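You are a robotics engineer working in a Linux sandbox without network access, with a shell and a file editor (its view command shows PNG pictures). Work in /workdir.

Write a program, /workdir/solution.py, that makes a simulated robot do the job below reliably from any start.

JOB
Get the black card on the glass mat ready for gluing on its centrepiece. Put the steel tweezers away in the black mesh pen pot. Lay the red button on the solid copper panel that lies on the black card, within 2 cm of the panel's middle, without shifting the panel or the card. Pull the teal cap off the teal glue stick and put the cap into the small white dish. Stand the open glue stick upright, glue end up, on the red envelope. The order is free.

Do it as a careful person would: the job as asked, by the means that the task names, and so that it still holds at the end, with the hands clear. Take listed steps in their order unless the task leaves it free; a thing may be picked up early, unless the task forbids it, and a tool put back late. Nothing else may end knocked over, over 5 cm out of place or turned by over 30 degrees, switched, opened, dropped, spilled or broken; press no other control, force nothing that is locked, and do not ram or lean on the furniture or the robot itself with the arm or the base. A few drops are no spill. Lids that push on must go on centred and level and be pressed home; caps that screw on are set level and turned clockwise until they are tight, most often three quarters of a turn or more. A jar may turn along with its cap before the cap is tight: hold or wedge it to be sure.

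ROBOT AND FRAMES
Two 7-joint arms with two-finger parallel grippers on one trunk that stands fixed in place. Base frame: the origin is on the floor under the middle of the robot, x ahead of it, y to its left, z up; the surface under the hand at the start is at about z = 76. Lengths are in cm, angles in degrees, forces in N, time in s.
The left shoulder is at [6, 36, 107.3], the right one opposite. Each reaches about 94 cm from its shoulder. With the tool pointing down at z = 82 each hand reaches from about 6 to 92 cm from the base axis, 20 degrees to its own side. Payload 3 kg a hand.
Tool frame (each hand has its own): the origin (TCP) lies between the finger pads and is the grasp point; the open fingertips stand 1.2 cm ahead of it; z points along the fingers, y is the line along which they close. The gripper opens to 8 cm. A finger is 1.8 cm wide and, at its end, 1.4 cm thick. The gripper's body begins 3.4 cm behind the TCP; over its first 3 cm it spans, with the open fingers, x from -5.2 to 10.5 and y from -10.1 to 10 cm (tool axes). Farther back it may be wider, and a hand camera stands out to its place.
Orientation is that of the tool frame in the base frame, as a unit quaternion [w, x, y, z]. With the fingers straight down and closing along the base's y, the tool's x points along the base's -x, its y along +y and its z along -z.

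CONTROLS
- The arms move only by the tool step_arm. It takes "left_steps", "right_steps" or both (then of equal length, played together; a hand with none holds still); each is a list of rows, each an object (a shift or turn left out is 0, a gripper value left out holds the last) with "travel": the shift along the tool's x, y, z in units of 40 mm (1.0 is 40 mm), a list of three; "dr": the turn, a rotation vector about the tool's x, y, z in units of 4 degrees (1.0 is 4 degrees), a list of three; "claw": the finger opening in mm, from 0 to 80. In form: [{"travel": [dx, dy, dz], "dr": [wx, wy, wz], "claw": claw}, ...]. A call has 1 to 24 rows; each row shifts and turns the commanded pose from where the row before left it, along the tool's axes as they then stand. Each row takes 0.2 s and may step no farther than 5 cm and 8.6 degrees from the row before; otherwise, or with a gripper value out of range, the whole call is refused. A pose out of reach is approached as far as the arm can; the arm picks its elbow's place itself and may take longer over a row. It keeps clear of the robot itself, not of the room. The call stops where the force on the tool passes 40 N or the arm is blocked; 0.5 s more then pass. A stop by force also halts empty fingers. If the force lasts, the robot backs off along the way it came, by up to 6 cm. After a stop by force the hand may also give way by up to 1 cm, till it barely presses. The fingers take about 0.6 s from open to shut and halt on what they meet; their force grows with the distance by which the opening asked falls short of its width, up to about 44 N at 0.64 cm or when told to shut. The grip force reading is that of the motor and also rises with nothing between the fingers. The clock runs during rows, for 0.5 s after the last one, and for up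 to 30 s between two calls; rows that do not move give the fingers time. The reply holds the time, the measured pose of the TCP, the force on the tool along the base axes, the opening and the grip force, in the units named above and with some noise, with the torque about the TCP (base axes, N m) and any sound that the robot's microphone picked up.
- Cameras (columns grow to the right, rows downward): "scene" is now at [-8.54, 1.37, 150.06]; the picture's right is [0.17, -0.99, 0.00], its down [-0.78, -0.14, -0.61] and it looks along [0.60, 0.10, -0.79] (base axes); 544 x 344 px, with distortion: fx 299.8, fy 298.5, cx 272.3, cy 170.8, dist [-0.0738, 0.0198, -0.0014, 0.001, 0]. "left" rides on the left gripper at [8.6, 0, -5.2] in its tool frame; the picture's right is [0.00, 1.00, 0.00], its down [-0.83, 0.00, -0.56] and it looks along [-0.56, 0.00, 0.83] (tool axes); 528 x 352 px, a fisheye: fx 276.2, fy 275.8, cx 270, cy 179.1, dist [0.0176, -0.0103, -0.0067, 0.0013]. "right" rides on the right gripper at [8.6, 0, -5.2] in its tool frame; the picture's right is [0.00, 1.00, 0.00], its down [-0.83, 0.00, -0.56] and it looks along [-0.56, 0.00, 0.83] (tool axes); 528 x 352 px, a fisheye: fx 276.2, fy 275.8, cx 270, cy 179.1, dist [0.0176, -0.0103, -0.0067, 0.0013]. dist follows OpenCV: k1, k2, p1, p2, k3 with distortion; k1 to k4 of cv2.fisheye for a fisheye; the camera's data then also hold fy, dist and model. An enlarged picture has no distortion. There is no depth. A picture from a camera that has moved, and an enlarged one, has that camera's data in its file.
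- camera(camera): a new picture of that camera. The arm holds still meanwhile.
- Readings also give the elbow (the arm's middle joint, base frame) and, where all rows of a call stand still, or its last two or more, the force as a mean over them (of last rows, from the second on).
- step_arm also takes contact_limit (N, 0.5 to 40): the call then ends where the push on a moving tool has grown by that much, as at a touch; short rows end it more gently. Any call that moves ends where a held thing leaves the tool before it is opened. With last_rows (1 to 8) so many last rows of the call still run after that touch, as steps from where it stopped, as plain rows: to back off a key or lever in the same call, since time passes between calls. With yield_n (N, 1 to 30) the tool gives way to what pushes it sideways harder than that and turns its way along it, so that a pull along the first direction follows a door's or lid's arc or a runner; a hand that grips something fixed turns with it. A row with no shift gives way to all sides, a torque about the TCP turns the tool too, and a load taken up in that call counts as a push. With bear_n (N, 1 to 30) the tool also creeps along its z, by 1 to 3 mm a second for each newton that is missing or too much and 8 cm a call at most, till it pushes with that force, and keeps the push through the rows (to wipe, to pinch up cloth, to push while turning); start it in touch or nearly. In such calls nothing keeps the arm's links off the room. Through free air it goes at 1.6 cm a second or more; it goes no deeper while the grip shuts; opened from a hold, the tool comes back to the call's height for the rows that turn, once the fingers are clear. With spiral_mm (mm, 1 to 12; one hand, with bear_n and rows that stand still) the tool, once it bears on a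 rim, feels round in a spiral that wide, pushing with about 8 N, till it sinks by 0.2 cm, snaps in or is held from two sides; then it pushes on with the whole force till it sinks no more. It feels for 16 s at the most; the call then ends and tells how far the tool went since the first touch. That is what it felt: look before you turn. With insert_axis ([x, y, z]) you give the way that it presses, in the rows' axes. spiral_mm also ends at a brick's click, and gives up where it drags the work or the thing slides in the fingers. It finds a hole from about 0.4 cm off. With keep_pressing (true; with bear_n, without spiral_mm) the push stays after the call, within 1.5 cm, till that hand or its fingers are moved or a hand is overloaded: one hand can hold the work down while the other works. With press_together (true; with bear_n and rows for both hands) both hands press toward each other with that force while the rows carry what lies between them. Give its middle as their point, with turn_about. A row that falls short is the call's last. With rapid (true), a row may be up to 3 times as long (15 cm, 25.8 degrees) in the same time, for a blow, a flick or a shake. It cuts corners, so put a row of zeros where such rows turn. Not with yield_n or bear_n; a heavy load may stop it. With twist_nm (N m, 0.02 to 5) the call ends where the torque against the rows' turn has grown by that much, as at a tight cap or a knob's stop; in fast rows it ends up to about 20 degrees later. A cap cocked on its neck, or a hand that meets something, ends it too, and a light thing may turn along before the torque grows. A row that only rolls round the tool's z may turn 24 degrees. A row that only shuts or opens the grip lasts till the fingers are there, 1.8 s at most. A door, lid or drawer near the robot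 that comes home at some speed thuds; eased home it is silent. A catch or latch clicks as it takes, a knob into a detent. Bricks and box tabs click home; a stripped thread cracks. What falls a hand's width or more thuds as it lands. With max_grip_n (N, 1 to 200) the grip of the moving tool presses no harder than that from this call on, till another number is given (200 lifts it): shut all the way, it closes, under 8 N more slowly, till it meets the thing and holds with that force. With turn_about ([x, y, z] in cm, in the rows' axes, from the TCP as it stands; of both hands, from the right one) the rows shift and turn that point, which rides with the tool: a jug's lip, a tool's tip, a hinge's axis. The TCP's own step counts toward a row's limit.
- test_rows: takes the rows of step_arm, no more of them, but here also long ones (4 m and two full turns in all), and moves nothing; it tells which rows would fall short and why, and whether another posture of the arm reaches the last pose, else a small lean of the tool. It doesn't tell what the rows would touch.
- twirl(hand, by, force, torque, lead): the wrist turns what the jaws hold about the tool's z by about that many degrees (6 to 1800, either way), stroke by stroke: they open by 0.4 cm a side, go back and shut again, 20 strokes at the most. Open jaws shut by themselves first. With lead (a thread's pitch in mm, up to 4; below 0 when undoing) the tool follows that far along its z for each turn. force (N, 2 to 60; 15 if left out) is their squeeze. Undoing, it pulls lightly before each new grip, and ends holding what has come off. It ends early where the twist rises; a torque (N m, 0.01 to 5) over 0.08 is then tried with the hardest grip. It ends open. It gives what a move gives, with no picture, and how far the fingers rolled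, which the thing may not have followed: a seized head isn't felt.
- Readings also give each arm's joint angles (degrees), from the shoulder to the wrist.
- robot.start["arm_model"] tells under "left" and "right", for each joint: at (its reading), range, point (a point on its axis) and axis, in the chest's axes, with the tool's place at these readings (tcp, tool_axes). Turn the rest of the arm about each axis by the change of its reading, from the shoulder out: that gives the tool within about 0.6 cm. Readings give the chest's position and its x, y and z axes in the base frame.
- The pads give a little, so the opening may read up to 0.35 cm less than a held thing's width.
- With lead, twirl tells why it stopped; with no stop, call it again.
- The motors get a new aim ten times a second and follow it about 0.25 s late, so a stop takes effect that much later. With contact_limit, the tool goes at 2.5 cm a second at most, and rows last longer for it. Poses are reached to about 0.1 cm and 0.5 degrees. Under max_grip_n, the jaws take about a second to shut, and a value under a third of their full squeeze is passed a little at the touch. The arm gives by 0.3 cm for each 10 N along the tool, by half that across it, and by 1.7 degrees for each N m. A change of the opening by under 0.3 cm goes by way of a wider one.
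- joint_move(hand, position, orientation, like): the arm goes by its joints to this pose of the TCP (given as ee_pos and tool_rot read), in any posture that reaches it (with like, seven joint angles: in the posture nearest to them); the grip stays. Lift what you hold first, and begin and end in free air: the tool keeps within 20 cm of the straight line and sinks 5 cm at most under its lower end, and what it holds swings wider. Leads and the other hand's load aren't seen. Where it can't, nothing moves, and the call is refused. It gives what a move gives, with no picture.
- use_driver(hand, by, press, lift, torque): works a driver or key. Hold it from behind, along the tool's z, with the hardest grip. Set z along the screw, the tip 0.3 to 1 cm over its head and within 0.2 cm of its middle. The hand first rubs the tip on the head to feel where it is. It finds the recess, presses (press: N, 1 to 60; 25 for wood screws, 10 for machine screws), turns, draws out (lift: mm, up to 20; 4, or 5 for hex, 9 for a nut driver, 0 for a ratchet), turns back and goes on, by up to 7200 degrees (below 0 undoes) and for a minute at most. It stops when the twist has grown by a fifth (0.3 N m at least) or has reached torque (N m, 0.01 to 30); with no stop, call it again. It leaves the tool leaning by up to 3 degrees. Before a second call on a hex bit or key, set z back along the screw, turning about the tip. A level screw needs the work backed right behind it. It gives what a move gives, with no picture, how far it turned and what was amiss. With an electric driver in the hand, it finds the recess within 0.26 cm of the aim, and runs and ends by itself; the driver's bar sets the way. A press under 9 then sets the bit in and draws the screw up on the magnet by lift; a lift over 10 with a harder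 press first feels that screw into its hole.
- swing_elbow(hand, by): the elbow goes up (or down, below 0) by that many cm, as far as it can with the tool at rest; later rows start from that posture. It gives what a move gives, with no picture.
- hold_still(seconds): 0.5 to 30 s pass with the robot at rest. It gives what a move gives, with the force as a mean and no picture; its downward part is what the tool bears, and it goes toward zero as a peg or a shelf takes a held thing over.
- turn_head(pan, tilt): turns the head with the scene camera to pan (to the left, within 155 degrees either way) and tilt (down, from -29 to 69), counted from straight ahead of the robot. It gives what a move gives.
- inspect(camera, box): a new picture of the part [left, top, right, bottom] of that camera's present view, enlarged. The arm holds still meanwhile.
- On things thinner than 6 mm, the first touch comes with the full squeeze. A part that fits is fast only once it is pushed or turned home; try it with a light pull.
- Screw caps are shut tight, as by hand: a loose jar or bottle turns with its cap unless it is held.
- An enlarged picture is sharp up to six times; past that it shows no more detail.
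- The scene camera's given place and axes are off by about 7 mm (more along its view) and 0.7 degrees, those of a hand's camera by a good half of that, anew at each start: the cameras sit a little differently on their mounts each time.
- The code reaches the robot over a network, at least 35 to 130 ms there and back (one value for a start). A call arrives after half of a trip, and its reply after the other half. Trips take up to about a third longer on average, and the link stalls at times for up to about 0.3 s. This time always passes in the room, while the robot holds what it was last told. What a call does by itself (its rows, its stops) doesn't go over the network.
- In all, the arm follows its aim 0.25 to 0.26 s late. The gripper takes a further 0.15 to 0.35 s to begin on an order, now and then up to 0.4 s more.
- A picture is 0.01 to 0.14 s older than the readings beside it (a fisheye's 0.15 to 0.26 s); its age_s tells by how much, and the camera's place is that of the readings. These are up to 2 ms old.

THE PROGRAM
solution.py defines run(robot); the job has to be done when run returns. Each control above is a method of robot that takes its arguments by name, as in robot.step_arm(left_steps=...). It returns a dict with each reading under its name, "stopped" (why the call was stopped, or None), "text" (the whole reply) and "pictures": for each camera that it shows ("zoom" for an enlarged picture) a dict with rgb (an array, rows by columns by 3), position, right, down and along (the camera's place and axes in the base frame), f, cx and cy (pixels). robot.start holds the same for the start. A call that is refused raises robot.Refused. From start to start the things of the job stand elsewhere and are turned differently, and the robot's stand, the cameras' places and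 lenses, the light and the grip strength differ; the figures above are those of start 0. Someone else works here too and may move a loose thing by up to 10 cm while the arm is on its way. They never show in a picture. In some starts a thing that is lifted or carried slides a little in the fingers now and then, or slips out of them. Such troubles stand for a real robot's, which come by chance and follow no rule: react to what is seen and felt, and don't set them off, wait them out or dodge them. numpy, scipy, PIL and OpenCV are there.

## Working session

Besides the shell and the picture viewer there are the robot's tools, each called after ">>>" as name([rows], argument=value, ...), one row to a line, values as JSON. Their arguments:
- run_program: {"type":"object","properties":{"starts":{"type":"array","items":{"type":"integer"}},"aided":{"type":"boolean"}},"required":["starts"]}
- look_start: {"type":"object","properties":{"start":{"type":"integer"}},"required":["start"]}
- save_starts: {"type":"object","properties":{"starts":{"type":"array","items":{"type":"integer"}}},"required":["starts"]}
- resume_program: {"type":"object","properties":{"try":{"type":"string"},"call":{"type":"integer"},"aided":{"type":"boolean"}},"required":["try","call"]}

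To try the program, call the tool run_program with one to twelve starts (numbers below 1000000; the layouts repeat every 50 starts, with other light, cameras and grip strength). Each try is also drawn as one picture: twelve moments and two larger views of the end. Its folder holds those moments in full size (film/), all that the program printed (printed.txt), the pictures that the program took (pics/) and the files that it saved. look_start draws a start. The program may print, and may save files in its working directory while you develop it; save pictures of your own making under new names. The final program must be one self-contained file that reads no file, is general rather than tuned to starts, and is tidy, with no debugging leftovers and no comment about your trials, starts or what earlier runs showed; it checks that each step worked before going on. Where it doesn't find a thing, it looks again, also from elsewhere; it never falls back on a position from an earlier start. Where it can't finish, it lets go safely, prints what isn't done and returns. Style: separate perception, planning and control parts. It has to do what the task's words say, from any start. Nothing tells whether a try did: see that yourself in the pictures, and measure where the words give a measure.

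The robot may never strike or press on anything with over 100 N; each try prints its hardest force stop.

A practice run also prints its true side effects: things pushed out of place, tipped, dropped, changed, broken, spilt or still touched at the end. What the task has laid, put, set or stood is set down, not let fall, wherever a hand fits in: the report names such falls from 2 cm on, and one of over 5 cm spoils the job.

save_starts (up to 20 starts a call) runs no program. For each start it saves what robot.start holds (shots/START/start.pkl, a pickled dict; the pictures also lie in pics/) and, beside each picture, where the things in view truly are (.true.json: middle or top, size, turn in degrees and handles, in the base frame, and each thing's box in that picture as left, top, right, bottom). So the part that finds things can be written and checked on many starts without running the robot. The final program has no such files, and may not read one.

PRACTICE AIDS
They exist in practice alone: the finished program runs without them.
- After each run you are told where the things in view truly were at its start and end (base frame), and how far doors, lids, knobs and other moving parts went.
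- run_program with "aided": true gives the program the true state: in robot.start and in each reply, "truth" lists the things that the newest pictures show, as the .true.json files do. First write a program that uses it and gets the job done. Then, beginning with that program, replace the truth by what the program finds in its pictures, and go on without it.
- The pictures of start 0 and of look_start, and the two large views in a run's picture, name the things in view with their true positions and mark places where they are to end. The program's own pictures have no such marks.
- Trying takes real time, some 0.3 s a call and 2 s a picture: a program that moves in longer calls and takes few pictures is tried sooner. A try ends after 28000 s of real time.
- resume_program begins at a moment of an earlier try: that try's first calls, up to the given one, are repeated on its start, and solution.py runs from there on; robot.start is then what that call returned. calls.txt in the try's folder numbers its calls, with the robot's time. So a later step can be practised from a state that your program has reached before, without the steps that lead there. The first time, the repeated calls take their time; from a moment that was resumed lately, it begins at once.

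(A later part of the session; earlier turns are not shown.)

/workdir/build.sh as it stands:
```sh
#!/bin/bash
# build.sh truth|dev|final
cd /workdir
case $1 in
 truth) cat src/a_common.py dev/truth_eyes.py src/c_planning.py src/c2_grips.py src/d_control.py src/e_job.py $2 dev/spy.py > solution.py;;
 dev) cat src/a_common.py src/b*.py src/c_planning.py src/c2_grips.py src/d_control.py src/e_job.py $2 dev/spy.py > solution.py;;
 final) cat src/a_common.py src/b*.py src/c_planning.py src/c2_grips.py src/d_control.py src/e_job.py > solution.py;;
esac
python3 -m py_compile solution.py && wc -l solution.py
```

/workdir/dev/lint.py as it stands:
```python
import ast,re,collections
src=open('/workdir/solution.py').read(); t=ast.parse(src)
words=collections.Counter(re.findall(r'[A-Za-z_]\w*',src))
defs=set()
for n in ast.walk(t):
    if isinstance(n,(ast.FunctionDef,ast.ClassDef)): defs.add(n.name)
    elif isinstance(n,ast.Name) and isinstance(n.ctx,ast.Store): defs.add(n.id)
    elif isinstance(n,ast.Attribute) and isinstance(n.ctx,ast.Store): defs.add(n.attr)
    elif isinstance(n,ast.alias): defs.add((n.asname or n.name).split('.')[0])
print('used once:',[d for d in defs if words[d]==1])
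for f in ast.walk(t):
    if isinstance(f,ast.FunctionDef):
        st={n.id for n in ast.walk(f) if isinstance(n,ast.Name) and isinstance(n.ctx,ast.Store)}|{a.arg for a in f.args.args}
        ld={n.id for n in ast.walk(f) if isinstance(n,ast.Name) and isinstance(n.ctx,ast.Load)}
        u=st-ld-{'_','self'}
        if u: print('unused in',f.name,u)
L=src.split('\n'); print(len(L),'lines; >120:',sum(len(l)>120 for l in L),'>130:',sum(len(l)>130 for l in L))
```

>>> run_program(starts=[650,651,652,653,654,655,656,657,676,677,678,679])

```text
start 650: the program ran to its end; ended at 279 s after 150 calls; force stops 0; side effects: none; picture: runs/055_start650/film.png
truly, at the start (base frame, cm): steel craft tweezers middle [76.6, -2.2, 76.8], turned -122.0 degrees; pen pot middle [27.4, -3.6, 80.9], turned 25.0 degrees; button middle [37.0, -6.4, 76.2], turned -4.0 degrees; copper spacer panel middle [58.7, 19.5, 76.6], turned -93.0 degrees; glue stick middle [45.0, -8.0, 80.3], turned -90.0 degrees; small dish middle [55.9, -5.7, 77.7], turned -97.0 degrees; red envelope middle [40.7, 32.1, 76.0], turned 83.0 degrees; black card panel middle [58.7, 19.7, 76.5], turned -94.0 degrees; copper art deco frame middle [59.6, 9.6, 76.5], turned -95.0 degrees; red gel pen cap middle [30.4, -1.6, 86.7], turned 26.0 degrees; yellow gel pen cap middle [30.8, -2.6, 86.8], turned 25.0 degrees; glue stick cap middle [45.0, -8.0, 84.1], turned -90.0 degrees; white background panel middle [61.5, -20.0, 76.0], turned -92.0 degrees; glass craft mat middle [69.1, 19.7, 76.2], turned -90.0 degrees; kraft gift tag middle [70.5, -28.5, 76.0], turned -94.0 degrees; cream greeting label middle [70.5, -18.5, 76.0], turned -87.0 degrees
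truly, at the end (base frame, cm): steel craft tweezers middle [26.4, -5.0, 81.5], turned -38.0 degrees; pen pot middle [27.4, -3.6, 80.9], turned 25.0 degrees; button middle [58.7, 19.5, 76.8], turned -63.0 degrees; copper spacer panel middle [58.7, 19.5, 76.6], turned -93.0 degrees; glue stick middle [40.8, 32.2, 80.4], turned -179.0 degrees; small dish middle [55.9, -5.7, 77.7], turned -97.0 degrees; red envelope middle [40.7, 32.1, 76.0], turned 83.0 degrees; craft glue bottle middle [42.7, -52.0, 77.5], turned -90.0 degrees; white insert paper middle [59.0, -55.5, 76.0]; cream card base middle [57.5, -35.5, 76.0], turned -88.0 degrees; sliding press bed middle [69.4, 70.0, 81.3], slid to 0.0 (shut 0.0, open 17.0)
truly, parts that move: sliding press bed slides from 0 (shut) to 170 (open) mm: 0 at the start, 0 to 0 on the way, 0 at the end; tweezer leg turns from 0 (shut) to 4 (open) degrees: -0 at the start, -0 to 0.1 on the way, -0 at the end
holding the button
set the button down
things have changed on the way to the tweezers; planning anew
holding the tweezers
set the tweezers down
holding the stick
pulled the cap off
set the stick down
set the cap down
done: the button on the middle of the copper panel
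done: the tweezers in the pen pot
done: the open glue stick upright on the envelope
done: the cap in the dish

start 651: the program ran to its end; ended at 385 s after 183 calls; force stops 0; side effects: none; picture: runs/055_start651/film.png
truly, at the start (base frame, cm): steel craft tweezers middle [81.6, -17.2, 76.8], turned -122.0 degrees; pen pot middle [48.3, 1.8, 80.9], turned 177.0 degrees; button middle [28.9, 9.5, 76.2], turned -86.0 degrees; copper spacer panel middle [63.7, 4.5, 76.6], turned -93.0 degrees; glue stick middle [50.0, -23.0, 80.3], turned -90.0 degrees; small dish middle [66.1, -20.1, 77.7], turned -33.0 degrees; red envelope middle [43.0, 22.7, 76.0], turned 15.0 degrees; glue stick cap middle [50.0, -23.0, 84.1], turned -90.0 degrees; yellow gel pen cap middle [44.8, 2.5, 86.8], turned 177.0 degrees; red gel pen cap middle [44.7, 1.4, 86.7], turned 177.0 degrees; white background panel middle [66.5, -35.0, 76.0], turned -92.0 degrees; yellow gel pen middle [47.6, 2.4, 82.3], turned 177.0 degrees; red gel pen middle [47.5, 1.3, 82.3], turned 177.0 degrees; cream card base middle [62.5, -50.5, 76.0], turned -88.0 degrees; cream greeting label middle [75.5, -33.5, 76.0], turned -87.0 degrees; kraft gift tag middle [75.5, -43.5, 76.0], turned -94.0 degrees
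truly, at the end (base frame, cm): steel craft tweezers middle [49.6, 2.2, 81.5], turned 102.0 degrees; pen pot middle [48.3, 1.9, 80.9], turned 178.0 degrees; button middle [63.7, 4.5, 76.8], turned -107.0 degrees; copper spacer panel middle [63.7, 4.5, 76.6], turned -93.0 degrees; glue stick middle [43.1, 22.8, 80.4], turned -120.0 degrees; small dish middle [66.1, -20.1, 77.7], turned -33.0 degrees; red envelope middle [43.0, 22.7, 76.0], turned 15.0 degrees; craft glue bottle middle [47.7, -67.0, 77.5], turned -90.0 degrees; cream card base middle [62.5, -50.5, 76.0], turned -88.0 degrees; ruler middle [56.5, 77.0, 76.1], turned -89.0 degrees; white insert paper middle [64.0, -70.5, 76.0]; sliding press bed middle [74.4, 55.0, 81.3], slid to 0.0 (shut 0.0, open 17.0); white background panel middle [66.5, -35.0, 76.0], turned -92.0 degrees
truly, parts that move: sliding press bed slides from 0 (shut) to 170 (open) mm: 0 at the start, 0 to 0 on the way, 0 at the end; tweezer leg turns from 0 (shut) to 4 (open) degrees: -0 at the start, -0 to -0 on the way, -0 at the end; press crank turns from 0 (shut) to 360 (open) degrees: 0 at the start, 0 to 0 on the way, 0 at the end
holding the button
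setback: the button slipped out of the fingers
holding the button
setback: no clear way for the left arm
set the button down
setback: no clear way for the right arm
holding the tweezers
set the tweezers down
holding the stick
pulled the cap off
set the stick down
set the cap down
done: the button on the middle of the copper panel
done: the tweezers in the pen pot
done: the open glue stick upright on the envelope
done: the cap in the dish

start 652: the program ran to its end; ended at 283 s after 145 calls; force stops 0; side effects: none; picture: runs/055_start652/film.png
truly, at the start (base frame, cm): steel craft tweezers middle [71.6, -7.1, 76.8], turned -122.0 degrees; pen pot middle [29.7, 9.5, 80.9], turned -86.0 degrees; button middle [25.4, 27.9, 76.2], turned -116.0 degrees; copper spacer panel middle [53.7, 14.5, 76.6], turned -93.0 degrees; glue stick middle [40.0, -13.0, 80.3], turned -90.0 degrees; small dish middle [58.2, -11.0, 77.7], turned 3.0 degrees; red envelope middle [34.9, 26.0, 76.0], turned -73.0 degrees; red gel pen cap middle [30.5, 6.0, 86.7], turned -86.0 degrees; yellow gel pen cap middle [29.4, 5.9, 86.8], turned -86.0 degrees; red gel pen middle [30.3, 8.8, 82.3], turned -86.0 degrees; glue stick cap middle [40.0, -13.0, 84.1], turned -90.0 degrees; yellow gel pen middle [29.2, 8.7, 82.3], turned -86.0 degrees; tweezer leg middle [71.8, -6.8, 77.1], turned to -0.0 degrees (shut 0.0, open 4.0); black card panel middle [53.7, 14.7, 76.5], turned -94.0 degrees; cream greeting label middle [65.5, -23.5, 76.0], turned -87.0 degrees; white background panel middle [56.5, -25.0, 76.0], turned -92.0 degrees
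truly, at the end (base frame, cm): steel craft tweezers middle [31.5, 7.7, 82.0], turned 68.0 degrees; pen pot middle [29.7, 9.5, 80.9], turned -86.0 degrees; button middle [53.8, 14.5, 76.8], turned -131.0 degrees; copper spacer panel middle [53.7, 14.5, 76.6], turned -93.0 degrees; glue stick middle [35.1, 26.3, 80.4], turned 150.0 degrees; small dish middle [58.2, -11.0, 77.7], turned 3.0 degrees; red envelope middle [34.9, 26.0, 76.0], turned -73.0 degrees; craft glue bottle middle [37.7, -57.0, 77.5], turned -90.0 degrees; white insert paper middle [54.0, -60.5, 76.0]; cream card base middle [52.5, -40.5, 76.0], turned -88.0 degrees; sliding press bed middle [64.4, 65.0, 81.3], slid to 0.0 (shut 0.0, open 17.0); press crank middle [72.0, 61.8, 85.1], turned to 0.0 degrees (shut 0.0, open 360.0); lid middle [73.0, -57.0, 81.5], turned -90.0 degrees; ruler middle [46.5, 87.0, 76.1], turned -89.0 degrees; white background panel middle [56.5, -25.0, 76.0], turned -92.0 degrees; gold beads jar middle [73.0, -57.0, 78.9], turned -90.0 degrees
truly, parts that move: tweezer leg turns from 0 (shut) to 4 (open) degrees: -0 at the start, -0 to 0.2 on the way, -0 at the end; sliding press bed slides from 0 (shut) to 170 (open) mm: 0 at the start, 0 to 0 on the way, 0 at the end; press crank turns from 0 (shut) to 360 (open) degrees: 0 at the start, 0 to 0 on the way, 0 at the end
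holding the button
set the button down
holding the tweezers
set the tweezers down
holding the stick
pulled the cap off
set the stick down
set the cap down
done: the button on the middle of the copper panel
done: the tweezers in the pen pot
done: the open glue stick upright on the envelope
done: the cap in the dish

start 653: the program ran to its end; ended at 269 s after 138 calls; force stops 0; side effects: none; picture: runs/055_start653/film.png
truly, at the start (base frame, cm): steel craft tweezers middle [76.6, -12.2, 76.8], turned -122.0 degrees; pen pot middle [34.9, 5.2, 80.9], turned 147.0 degrees; button middle [39.2, -5.8, 76.2], turned -171.0 degrees; copper spacer panel middle [58.7, 9.5, 76.6], turned -93.0 degrees; glue stick middle [45.0, -18.0, 80.3], turned -90.0 degrees; small dish middle [61.1, -14.1, 77.7], turned -34.0 degrees; red envelope middle [38.7, 24.9, 76.0], turned 167.0 degrees; glue stick cap middle [45.0, -18.0, 84.1], turned -90.0 degrees; red gel pen cap middle [31.6, 6.7, 86.7], turned 147.0 degrees; yellow gel pen cap middle [32.2, 7.6, 86.8], turned 147.0 degrees; red gel pen middle [34.0, 5.1, 82.3], turned 147.0 degrees; clear glue cap middle [72.7, 21.1, 78.1], turned -90.0 degrees; short lamp head middle [70.8, -27.5, 133.6], turned to 0.0 degrees (shut -60.0, open 60.0); yellow gel pen middle [34.6, 6.0, 82.3], turned 147.0 degrees; copper art deco frame middle [59.6, -0.4, 76.5], turned -95.0 degrees; white background panel middle [61.5, -30.0, 76.0], turned -92.0 degrees
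truly, at the end (base frame, cm): steel craft tweezers middle [36.3, 4.0, 81.6], turned -130.0 degrees; pen pot middle [34.9, 5.2, 80.9], turned 147.0 degrees; button middle [58.8, 9.4, 76.8], turned -157.0 degrees; copper spacer panel middle [58.7, 9.5, 76.6], turned -94.0 degrees; glue stick middle [39.0, 25.1, 80.4], turned 105.0 degrees; small dish middle [61.1, -14.1, 77.7], turned -34.0 degrees; red envelope middle [38.7, 24.9, 76.0], turned 167.0 degrees; craft glue bottle middle [42.7, -62.0, 77.5], turned -90.0 degrees; cream card base middle [57.5, -45.5, 76.0], turned -88.0 degrees; white insert paper middle [59.0, -65.5, 76.0]; sliding press bed middle [69.4, 60.0, 81.3], slid to 0.0 (shut 0.0, open 17.0); ruler middle [51.5, 82.0, 76.1], turned -89.0 degrees; white background panel middle [61.5, -30.0, 76.0], turned -92.0 degrees; press crank middle [77.0, 56.8, 85.1], turned to 0.0 degrees (shut 0.0, open 360.0); kraft gift tag middle [70.5, -38.5, 76.0], turned -94.0 degrees
truly, parts that move: short lamp head turns from -60 (shut) to 60 (open) degrees: 0 at the start, 0 to 0 on the way, 0 at the end; sliding press bed slides from 0 (shut) to 170 (open) mm: 0 at the start, 0 to 0 on the way, 0 at the end; press crank turns from 0 (shut) to 360 (open) degrees: 0 at the start, 0 to 0 on the way, 0 at the end; tweezer leg turns from 0 (shut) to 4 (open) degrees: -0 at the start, -0 to 0.1 on the way, -0 at the end
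holding the button
set the button down
holding the tweezers
set the tweezers down
holding the stick
pulled the cap off
set the stick down
set the cap down
done: the button on the middle of the copper panel
done: the tweezers in the pen pot
done: the open glue stick upright on the envelope
done: the cap in the dish

start 654: the program ran to its end; ended at 290 s after 149 calls; force stops 0; side effects: none; picture: runs/055_start654/film.png
truly, at the start (base frame, cm): steel craft tweezers middle [76.6, -12.1, 76.8], turned -122.0 degrees; pen pot middle [44.1, -5.1, 80.9], turned 135.0 degrees; button middle [35.5, 0.4, 76.2], turned -74.0 degrees; copper spacer panel middle [58.7, 9.5, 76.6], turned -93.0 degrees; glue stick middle [45.0, -18.0, 80.3], turned -90.0 degrees; small dish middle [63.9, -15.0, 77.7], turned -4.0 degrees; red envelope middle [40.0, 22.5, 76.0], turned 107.0 degrees; glue stick cap middle [45.0, -18.0, 84.1], turned -90.0 degrees; red gel pen cap middle [41.2, -3.0, 86.7], turned 135.0 degrees; yellow gel pen cap middle [41.9, -2.2, 86.8], turned 135.0 degrees; short lamp head middle [70.8, -27.5, 133.6], turned to 0.0 degrees (shut -60.0, open 60.0); red gel pen middle [43.2, -5.0, 82.3], turned 135.0 degrees; yellow gel pen middle [44.0, -4.2, 82.3], turned 135.0 degrees; black card panel middle [58.7, 9.7, 76.5], turned -94.0 degrees; white background panel middle [61.5, -30.0, 76.0], turned -92.0 degrees; copper art deco frame middle [59.6, -0.4, 76.5], turned -95.0 degrees
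truly, at the end (base frame, cm): steel craft tweezers middle [45.9, -5.5, 81.6], turned 74.0 degrees; pen pot middle [44.1, -5.1, 80.9], turned 135.0 degrees; button middle [58.7, 9.5, 76.8], turned -60.0 degrees; copper spacer panel middle [58.7, 9.5, 76.6], turned -93.0 degrees; glue stick middle [40.0, 22.6, 80.4], turned 166.0 degrees; small dish middle [63.9, -15.0, 77.7], turned -4.0 degrees; red envelope middle [40.0, 22.5, 76.0], turned 107.0 degrees; craft glue bottle middle [42.7, -62.0, 77.5], turned -90.0 degrees; cream card base middle [57.5, -45.5, 76.0], turned -88.0 degrees; white insert paper middle [59.0, -65.5, 76.0]; sliding press bed middle [69.4, 60.0, 81.3], slid to 0.0 (shut 0.0, open 17.0); ruler middle [51.5, 82.0, 76.1], turned -89.0 degrees; white background panel middle [61.5, -30.0, 76.0], turned -92.0 degrees; press crank middle [77.0, 56.8, 85.1], turned to 0.0 degrees (shut 0.0, open 360.0); kraft gift tag middle [70.5, -38.5, 76.0], turned -94.0 degrees
truly, parts that move: short lamp head turns from -60 (shut) to 60 (open) degrees: 0 at the start, 0 to 0 on the way, 0 at the end; sliding press bed slides from 0 (shut) to 170 (open) mm: 0 at the start, 0 to 0 on the way, 0 at the end; press crank turns from 0 (shut) to 360 (open) degrees: 0 at the start, 0 to 0 on the way, 0 at the end; tweezer leg turns from 0 (shut) to 4 (open) degrees: -0 at the start, -0 to 0.2 on the way, -0 at the end
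holding the button
set the button down
holding the tweezers
set the tweezers down
holding the stick
pulled the cap off
set the stick down
set the cap down
done: the button on the middle of the copper panel
done: the tweezers in the pen pot
done: the open glue stick upright on the envelope
done: the cap in the dish

start 655: the program ran to its end; ended at 288 s after 149 calls; force stops 0; side effects: none; picture: runs/055_start655/film.png
truly, at the start (base frame, cm): steel craft tweezers middle [71.6, -2.1, 76.8], turned -122.0 degrees; pen pot middle [36.1, 12.2, 80.9], turned -95.0 degrees; button middle [40.7, 38.5, 76.2], turned 26.0 degrees; copper spacer panel middle [53.7, 19.5, 76.6], turned -93.0 degrees; glue stick middle [40.0, -8.0, 80.3], turned -90.0 degrees; small dish middle [52.1, -4.6, 77.7], turned -14.0 degrees; red envelope middle [30.5, 28.6, 76.0], turned 106.0 degrees; glue stick cap middle [40.0, -8.0, 84.1], turned -90.0 degrees; red gel pen cap middle [36.3, 8.6, 86.7], turned -95.0 degrees; yellow gel pen cap middle [35.2, 8.7, 86.8], turned -95.0 degrees; white background panel middle [56.5, -20.0, 76.0], turned -92.0 degrees; tweezer leg middle [71.8, -1.8, 77.1], turned to -0.0 degrees (shut 0.0, open 4.0); cream greeting label middle [65.5, -18.5, 76.0], turned -87.0 degrees; copper art deco frame middle [54.6, 9.6, 76.5], turned -95.0 degrees; red gel pen middle [36.6, 11.4, 82.3], turned -95.0 degrees; red ink pad lid middle [75.0, -19.0, 77.4], turned -90.0 degrees
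truly, at the end (base frame, cm): steel craft tweezers middle [37.6, 11.3, 82.3], turned 7.0 degrees; pen pot middle [36.1, 12.2, 80.9], turned -95.0 degrees; button middle [53.8, 19.6, 76.8], turned 11.0 degrees; copper spacer panel middle [53.6, 19.5, 76.6], turned -93.0 degrees; glue stick middle [30.8, 28.6, 80.4], turned 135.0 degrees; small dish middle [52.1, -4.6, 77.7], turned -14.0 degrees; red envelope middle [30.5, 28.6, 76.0], turned 106.0 degrees; craft glue bottle middle [37.7, -52.0, 77.5], turned -90.0 degrees; white insert paper middle [54.0, -55.5, 76.0]; cream card base middle [52.5, -35.5, 76.0], turned -88.0 degrees; sliding press bed middle [64.4, 70.0, 81.3], slid to 0.0 (shut 0.0, open 17.0); press crank middle [72.0, 66.8, 85.1], turned to 0.0 degrees (shut 0.0, open 360.0); lid middle [73.0, -52.0, 81.5], turned -90.0 degrees; gold beads jar middle [73.0, -52.0, 78.9], turned -90.0 degrees; copper offcut middle [71.3, 40.5, 76.6], turned 70.0 degrees; clear glue cap middle [67.7, 31.1, 78.1], turned -90.0 degrees
truly, parts that move: tweezer leg turns from 0 (shut) to 4 (open) degrees: -0 at the start, -0 to 0.2 on the way, -0 at the end; sliding press bed slides from 0 (shut) to 170 (open) mm: 0 at the start, 0 to 0 on the way, 0 at the end; press crank turns from 0 (shut) to 360 (open) degrees: 0 at the start, 0 to 0 on the way, 0 at the end
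holding the button
set the button down
holding the tweezers
set the tweezers down
holding the stick
pulled the cap off
set the stick down
set the cap down
done: the button on the middle of the copper panel
done: the tweezers in the pen pot
done: the open glue stick upright on the envelope
done: the cap in the dish

start 656: the program ran to its end; ended at 291 s after 148 calls; force stops 0; side effects: none; picture: runs/055_start656/film.png
truly, at the start (base frame, cm): steel craft tweezers middle [76.6, -7.2, 76.8], turned -122.0 degrees; pen pot middle [33.8, -8.7, 80.9], turned -49.0 degrees; button middle [46.4, 27.5, 76.2], turned 148.0 degrees; copper spacer panel middle [58.7, 14.5, 76.6], turned -93.0 degrees; glue stick middle [45.0, -13.0, 80.3], turned -90.0 degrees; small dish middle [55.0, -7.2, 77.7], turned 89.0 degrees; red envelope middle [30.2, 23.6, 76.0], turned -81.0 degrees; red gel pen cap middle [36.5, -11.0, 86.7], turned -49.0 degrees; yellow gel pen cap middle [35.7, -11.7, 86.8], turned -49.0 degrees; glue stick cap middle [45.0, -13.0, 84.1], turned -90.0 degrees; short lamp head middle [70.8, -22.5, 133.6], turned to 0.0 degrees (shut -60.0, open 60.0); red gel pen middle [34.7, -8.9, 82.3], turned -49.0 degrees; yellow gel pen middle [33.9, -9.6, 82.3], turned -49.0 degrees; white background panel middle [61.5, -25.0, 76.0], turned -92.0 degrees; black card panel middle [58.7, 14.7, 76.5], turned -94.0 degrees
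truly, at the end (base frame, cm): steel craft tweezers middle [36.3, -8.4, 82.0], turned 107.0 degrees; pen pot middle [34.0, -8.5, 80.9], turned -49.0 degrees; button middle [58.7, 14.6, 76.8], turned 118.0 degrees; copper spacer panel middle [58.7, 14.5, 76.6], turned -93.0 degrees; glue stick middle [30.1, 23.5, 80.4], turned 151.0 degrees; small dish middle [55.0, -7.2, 77.7], turned 89.0 degrees; red envelope middle [30.2, 23.6, 76.0], turned -81.0 degrees; craft glue bottle middle [42.7, -57.0, 77.5], turned -90.0 degrees; white insert paper middle [59.0, -60.5, 76.0]; cream card base middle [57.5, -40.5, 76.0], turned -88.0 degrees; sliding press bed middle [69.4, 65.0, 81.3], slid to 0.0 (shut 0.0, open 17.0); ruler middle [51.5, 87.0, 76.1], turned -89.0 degrees; press crank middle [77.0, 61.8, 85.1], turned to 0.0 degrees (shut 0.0, open 360.0); yellow gel pen cap middle [35.9, -11.5, 86.7], turned -48.0 degrees; red gel pen cap middle [36.6, -10.9, 86.7], turned -48.0 degrees
truly, parts that move: short lamp head turns from -60 (shut) to 60 (open) degrees: 0 at the start, 0 to 0 on the way, 0 at the end; sliding press bed slides from 0 (shut) to 170 (open) mm: 0 at the start, 0 to 0 on the way, 0 at the end; press crank turns from 0 (shut) to 360 (open) degrees: 0 at the start, 0 to 0 on the way, 0 at the end; tweezer leg turns from 0 (shut) to 4 (open) degrees: -0 at the start, -0 to 0.1 on the way, -0 at the end
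holding the button
set the button down
holding the tweezers
set the tweezers down
holding the stick
pulled the cap off
set the stick down
set the cap down
done: the button on the middle of the copper panel
done: the tweezers in the pen pot
done: the open glue stick upright on the envelope
done: the cap in the dish

start 657: the program ran to its end; ended at 301 s after 149 calls; force stops 0; side effects: none; picture: runs/055_start657/film.png
truly, at the start (base frame, cm): steel craft tweezers middle [71.6, -17.1, 76.8], turned -122.0 degrees; pen pot middle [31.0, 0.3, 80.9], turned -98.0 degrees; button middle [30.7, 12.2, 76.2], turned -93.0 degrees; copper spacer panel middle [53.7, 4.5, 76.6], turned -93.0 degrees; glue stick middle [40.0, -23.0, 80.3], turned -90.0 degrees; small dish middle [55.2, -21.7, 77.7], turned -1.0 degrees; red envelope middle [31.3, 22.4, 76.0], turned -97.0 degrees; glue stick cap middle [40.0, -23.0, 84.1], turned -90.0 degrees; clear glue cap middle [67.7, 16.1, 78.1], turned -90.0 degrees; black card panel middle [53.7, 4.7, 76.5], turned -94.0 degrees; copper offcut middle [71.3, 25.5, 76.6], turned 70.0 degrees; glass craft mat middle [64.1, 4.7, 76.2], turned -90.0 degrees; red gel pen cap middle [31.0, -3.3, 86.7], turned -98.0 degrees; copper offcut middle [73.2, 26.6, 76.5], turned 90.0 degrees; yellow gel pen cap middle [29.9, -3.1, 86.8], turned -98.0 degrees; copper tree base middle [73.0, 11.0, 76.6], turned -63.0 degrees
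truly, at the end (base frame, cm): steel craft tweezers middle [32.2, -1.6, 82.0], turned 62.0 degrees; pen pot middle [31.0, 0.3, 80.9], turned -98.0 degrees; button middle [53.8, 4.6, 76.8], turned -139.0 degrees; copper spacer panel middle [53.7, 4.5, 76.6], turned -93.0 degrees; glue stick middle [31.3, 22.7, 80.4], turned 106.0 degrees; small dish middle [55.2, -21.7, 77.7], turned -1.0 degrees; red envelope middle [31.3, 22.4, 76.0], turned -97.0 degrees; craft glue bottle middle [37.7, -67.0, 77.5], turned -90.0 degrees; cream card base middle [52.5, -50.5, 76.0], turned -88.0 degrees; sliding press bed middle [64.4, 55.0, 81.3], slid to 0.0 (shut 0.0, open 17.0); white insert paper middle [54.0, -70.5, 76.0]; ruler middle [46.5, 77.0, 76.1], turned -89.0 degrees; white background panel middle [56.5, -35.0, 76.0], turned -92.0 degrees; red mounting card middle [60.0, 71.5, 76.0], turned -96.0 degrees; press crank middle [72.0, 51.8, 85.1], turned to 0.0 degrees (shut 0.0, open 360.0); kraft gift tag middle [65.5, -43.5, 76.0], turned -94.0 degrees
truly, parts that move: sliding press bed slides from 0 (shut) to 170 (open) mm: 0 at the start, 0 to 0 on the way, 0 at the end; press crank turns from 0 (shut) to 360 (open) degrees: 0 at the start, 0 to 0 on the way, 0 at the end; tweezer leg turns from 0 (shut) to 4 (open) degrees: -0 at the start, -0 to 0.6 on the way, -0 at the end
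holding the button
set the button down
holding the tweezers
set the tweezers down
holding the stick
pulled the cap off
set the stick down
set the cap down
done: the button on the middle of the copper panel
done: the tweezers in the pen pot
done: the open glue stick upright on the envelope
done: the cap in the dish

start 676: the program ran to its end; ended at 289 s after 152 calls; force stops 0; side effects: none; picture: runs/055_start676/film.png
truly, at the start (base frame, cm): steel craft tweezers middle [76.6, -7.1, 76.8], turned -122.0 degrees; pen pot middle [31.9, -20.1, 80.9], turned 56.0 degrees; button middle [36.3, 12.0, 76.2], turned -126.0 degrees; copper spacer panel middle [58.7, 14.5, 76.6], turned -93.0 degrees; glue stick middle [45.0, -13.0, 80.3], turned -90.0 degrees; small dish middle [59.8, -8.8, 77.7], turned -175.0 degrees; red envelope middle [39.8, 33.3, 76.0], turned -103.0 degrees; yellow gel pen cap middle [34.3, -17.4, 86.8], turned 56.0 degrees; red gel pen cap middle [33.4, -16.8, 86.7], turned 56.0 degrees; glue stick cap middle [45.0, -13.0, 84.1], turned -90.0 degrees; yellow gel pen middle [32.8, -19.8, 82.3], turned 56.0 degrees; black card panel middle [58.7, 14.7, 76.5], turned -94.0 degrees; red gel pen middle [31.8, -19.2, 82.3], turned 56.0 degrees; clear glue cap middle [72.7, 26.1, 78.1], turned -90.0 degrees; glass craft mat middle [69.1, 14.7, 76.2], turned -90.0 degrees; white background panel middle [61.5, -25.0, 76.0], turned -92.0 degrees
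truly, at the end (base frame, cm): steel craft tweezers middle [30.4, -21.0, 81.5], turned 120.0 degrees; pen pot middle [31.9, -20.1, 80.9], turned 56.0 degrees; button middle [58.9, 14.5, 76.8], turned 160.0 degrees; copper spacer panel middle [58.7, 14.5, 76.6], turned -93.0 degrees; glue stick middle [39.8, 33.5, 80.4], turned -150.0 degrees; small dish middle [59.8, -8.8, 77.7], turned -175.0 degrees; red envelope middle [39.8, 33.3, 76.0], turned -103.0 degrees; craft glue bottle middle [42.7, -57.0, 77.5], turned -90.0 degrees; white insert paper middle [59.0, -60.5, 76.0]; cream card base middle [57.5, -40.5, 76.0], turned -88.0 degrees; tweezer leg middle [30.3, -21.0, 82.0], turned to -0.0 degrees (shut 0.0, open 4.0); yellow gel pen middle [32.8, -19.8, 82.3], turned 57.0 degrees; yellow gel pen cap middle [34.4, -17.5, 86.7], turned 57.0 degrees; red gel pen middle [32.0, -19.3, 82.2], turned 60.0 degrees; red gel pen cap middle [33.6, -16.9, 86.7], turned 60.0 degrees; sliding press bed middle [69.4, 65.0, 81.3], slid to 0.0 (shut 0.0, open 17.0)
truly, parts that move: sliding press bed slides from 0 (shut) to 170 (open) mm: 0 at the start, 0 to 0 on the way, 0 at the end; tweezer leg turns from 0 (shut) to 4 (open) degrees: -0 at the start, -0 to 0.1 on the way, -0 at the end
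things have changed on the way to the button; planning anew
holding the button
set the button down
holding the tweezers
set the tweezers down
holding the stick
pulled the cap off
set the stick down
set the cap down
done: the button on the middle of the copper panel
done: the tweezers in the pen pot
done: the open glue stick upright on the envelope
done: the cap in the dish

start 677: the program ran to its end; ended at 271 s after 148 calls; force stops 0; side effects: none; picture: runs/055_start677/film.png
truly, at the start (base frame, cm): steel craft tweezers middle [71.6, -17.2, 76.8], turned -122.0 degrees; pen pot middle [27.3, -7.9, 80.9], turned -62.0 degrees; button middle [35.9, -0.6, 76.2], turned 173.0 degrees; copper spacer panel middle [53.7, 4.5, 76.6], turned -93.0 degrees; glue stick middle [40.0, -23.0, 80.3], turned -90.0 degrees; small dish middle [50.4, -18.7, 77.7], turned 169.0 degrees; red envelope middle [27.9, 21.1, 76.0], turned 82.0 degrees; glue stick cap middle [40.0, -23.0, 84.1], turned -90.0 degrees; black card panel middle [53.7, 4.7, 76.5], turned -94.0 degrees; clear glue cap middle [67.7, 16.1, 78.1], turned -90.0 degrees; red gel pen cap middle [29.5, -10.8, 86.7], turned -62.0 degrees; glass craft mat middle [64.1, 4.7, 76.2], turned -90.0 degrees; yellow gel pen cap middle [28.5, -11.3, 86.8], turned -62.0 degrees; white background panel middle [56.5, -35.0, 76.0], turned -92.0 degrees; copper offcut middle [71.3, 25.5, 76.6], turned 70.0 degrees; copper art deco frame middle [54.6, -5.4, 76.5], turned -95.0 degrees
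truly, at the end (base frame, cm): steel craft tweezers middle [28.1, -6.5, 81.4], turned -39.0 degrees; pen pot middle [27.3, -7.9, 80.9], turned -62.0 degrees; button middle [53.8, 4.4, 76.8], turned 129.0 degrees; copper spacer panel middle [53.6, 4.5, 76.6], turned -94.0 degrees; glue stick middle [28.1, 21.4, 80.4], turned 116.0 degrees; small dish middle [50.4, -18.7, 77.7], turned 169.0 degrees; red envelope middle [27.9, 21.1, 76.0], turned 82.0 degrees; craft glue bottle middle [37.7, -67.0, 77.5], turned -90.0 degrees; cream card base middle [52.5, -50.5, 76.0], turned -88.0 degrees; sliding press bed middle [64.4, 55.0, 81.3], slid to 0.0 (shut 0.0, open 17.0); white insert paper middle [54.0, -70.5, 76.0]; ruler middle [46.5, 77.0, 76.1], turned -89.0 degrees; white background panel middle [56.5, -35.0, 76.0], turned -92.0 degrees; red mounting card middle [60.0, 71.5, 76.0], turned -96.0 degrees; press crank middle [72.0, 51.8, 85.1], turned to 0.0 degrees (shut 0.0, open 360.0); kraft gift tag middle [65.5, -43.5, 76.0], turned -94.0 degrees
truly, parts that move: sliding press bed slides from 0 (shut) to 170 (open) mm: 0 at the start, 0 to 0 on the way, 0 at the end; press crank turns from 0 (shut) to 360 (open) degrees: 0 at the start, 0 to 0 on the way, 0 at the end; tweezer leg turns from 0 (shut) to 4 (open) degrees: -0 at the start, -0 to 0.1 on the way, -0 at the end
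holding the button
set the button down
holding the tweezers
set the tweezers down
holding the stick
pulled the cap off
set the stick down
set the cap down
done: the button on the middle of the copper panel
done: the tweezers in the pen pot
done: the open glue stick upright on the envelope
done: the cap in the dish

start 678: the program ran to its end; ended at 289 s after 154 calls; force stops 0; side effects: none; picture: runs/055_start678/film.png
truly, at the start (base frame, cm): steel craft tweezers middle [71.6, -2.1, 76.8], turned -122.0 degrees; pen pot middle [31.2, -16.2, 80.9], turned 13.0 degrees; button middle [39.5, 18.7, 76.2], turned 157.0 degrees; copper spacer panel middle [53.7, 19.5, 76.6], turned -93.0 degrees; glue stick middle [40.0, -8.0, 80.3], turned -90.0 degrees; small dish middle [55.3, -3.2, 77.7], turned -170.0 degrees; red envelope middle [31.3, 4.3, 76.0], turned 177.0 degrees; yellow gel pen cap middle [34.8, -15.9, 86.8], turned 13.0 degrees; red gel pen cap middle [34.6, -14.9, 86.7], turned 13.0 degrees; glue stick cap middle [40.0, -8.0, 84.1], turned -90.0 degrees; yellow gel pen middle [32.0, -16.6, 82.3], turned 13.0 degrees; black card panel middle [53.7, 19.7, 76.5], turned -94.0 degrees; red gel pen middle [31.8, -15.5, 82.3], turned 13.0 degrees; glass craft mat middle [64.1, 19.7, 76.2], turned -90.0 degrees; clear glue cap middle [67.7, 31.1, 78.1], turned -90.0 degrees; copper art deco frame middle [54.6, 9.6, 76.5], turned -95.0 degrees
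truly, at the end (base frame, cm): steel craft tweezers middle [29.6, -15.9, 81.4], turned 77.0 degrees; pen pot middle [31.2, -16.2, 80.9], turned 13.0 degrees; button middle [53.6, 19.6, 76.8], turned 157.0 degrees; copper spacer panel middle [53.7, 19.5, 76.6], turned -93.0 degrees; glue stick middle [31.3, 4.2, 80.4], turned 44.0 degrees; small dish middle [55.3, -3.2, 77.7], turned -170.0 degrees; red envelope middle [31.3, 4.3, 76.0], turned 177.0 degrees; craft glue bottle middle [37.7, -52.0, 77.5], turned -90.0 degrees; white insert paper middle [54.0, -55.5, 76.0]; cream card base middle [52.5, -35.5, 76.0], turned -88.0 degrees; sliding press bed middle [64.4, 70.0, 81.3], slid to 0.0 (shut 0.0, open 17.0); yellow gel pen cap middle [34.8, -15.9, 86.8], turned 15.0 degrees; press crank middle [72.0, 66.8, 85.1], turned to 0.0 degrees (shut 0.0, open 360.0); red gel pen cap middle [34.6, -15.0, 86.7], turned 18.0 degrees; lid middle [73.0, -52.0, 81.5], turned -90.0 degrees; yellow gel pen middle [32.0, -16.5, 82.3], turned 15.0 degrees
truly, parts that move: sliding press bed slides from 0 (shut) to 170 (open) mm: 0 at the start, 0 to 0 on the way, 0 at the end; press crank turns from 0 (shut) to 360 (open) degrees: 0 at the start, 0 to 0 on the way, 0 at the end; tweezer leg turns from 0 (shut) to 4 (open) degrees: -0 at the start, -0 to 0.1 on the way, -0 at the end
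holding the button
set the button down
holding the tweezers
things have changed on the way to the pot; planning anew
set the tweezers down
holding the stick
pulled the cap off
set the stick down
set the cap down
done: the button on the middle of the copper panel
done: the tweezers in the pen pot
done: the open glue stick upright on the envelope
done: the cap in the dish

start 679: the program ran to its end; ended at 285 s after 145 calls; force stops 0; side effects: none; picture: runs/055_start679/film.png
truly, at the start (base frame, cm): steel craft tweezers middle [71.6, -7.2, 76.8], turned -122.0 degrees; pen pot middle [34.2, 3.1, 80.9], turned -74.0 degrees; button middle [24.6, -1.6, 76.2], turned -26.0 degrees; copper spacer panel middle [53.7, 14.5, 76.6], turned -93.0 degrees; glue stick middle [40.0, -13.0, 80.3], turned -90.0 degrees; small dish middle [50.8, -10.5, 77.7], turned -61.0 degrees; red envelope middle [24.8, 22.9, 76.0], turned 55.0 degrees; glue stick cap middle [40.0, -13.0, 84.1], turned -90.0 degrees; red gel pen cap middle [35.7, -0.2, 86.7], turned -74.0 degrees; white background panel middle [56.5, -25.0, 76.0], turned -92.0 degrees; yellow gel pen cap middle [34.7, -0.5, 86.8], turned -74.0 degrees; cream greeting label middle [65.5, -23.5, 76.0], turned -87.0 degrees; cream card base middle [52.5, -40.5, 76.0], turned -88.0 degrees; kraft gift tag middle [65.5, -33.5, 76.0], turned -94.0 degrees; black card panel middle [53.7, 14.7, 76.5], turned -94.0 degrees; red gel pen middle [34.9, 2.5, 82.3], turned -74.0 degrees
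truly, at the end (base frame, cm): steel craft tweezers middle [33.1, 1.0, 82.0], turned 121.0 degrees; pen pot middle [34.2, 3.1, 80.9], turned -74.0 degrees; button middle [53.6, 14.3, 76.8], turned 4.0 degrees; copper spacer panel middle [53.7, 14.5, 76.6], turned -94.0 degrees; glue stick middle [25.2, 22.9, 80.4], turned 120.0 degrees; small dish middle [50.8, -10.5, 77.7], turned -61.0 degrees; red envelope middle [24.8, 22.9, 76.0], turned 55.0 degrees; craft glue bottle middle [37.7, -57.0, 77.5], turned -90.0 degrees; white insert paper middle [54.0, -60.5, 76.0]; cream card base middle [52.5, -40.5, 76.0], turned -88.0 degrees; sliding press bed middle [64.4, 65.0, 81.3], slid to 0.0 (shut 0.0, open 17.0); press crank middle [72.0, 61.8, 85.1], turned to 0.0 degrees (shut 0.0, open 360.0); lid middle [73.0, -57.0, 81.5], turned -90.0 degrees; ruler middle [46.5, 87.0, 76.1], turned -89.0 degrees; white background panel middle [56.5, -25.0, 76.0], turned -92.0 degrees; gold beads jar middle [73.0, -57.0, 78.9], turned -90.0 degrees
truly, parts that move: sliding press bed slides from 0 (shut) to 170 (open) mm: 0 at the start, 0 to 0 on the way, 0 at the end; press crank turns from 0 (shut) to 360 (open) degrees: 0 at the start, 0 to 0 on the way, 0 at the end; tweezer leg turns from 0 (shut) to 4 (open) degrees: -0 at the start, -0 to 0.2 on the way, -0 at the end
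holding the button
set the button down
holding the tweezers
set the tweezers down
holding the stick
pulled the cap off
set the stick down
set the cap down
done: the button on the middle of the copper panel
done: the tweezers in the pen pot
done: the open glue stick upright on the envelope
done: the cap in the dish
```

```bash
cd /workdir && wc -l solution.py && md5sum solution.py && cp solution.py /tmp/sol_check.py && ./build.sh final && cmp solution.py /tmp/sol_check.py && python3 dev/lint.py; ls runs | tail -5
```

```text
2135 solution.py
51c62d28304106eaf4740d5c81fa6694  solution.py
2135 solution.py
used once: []
2136 lines; >120: 0 >130: 0
055_start657
055_start676
055_start677
055_start678
055_start679
```

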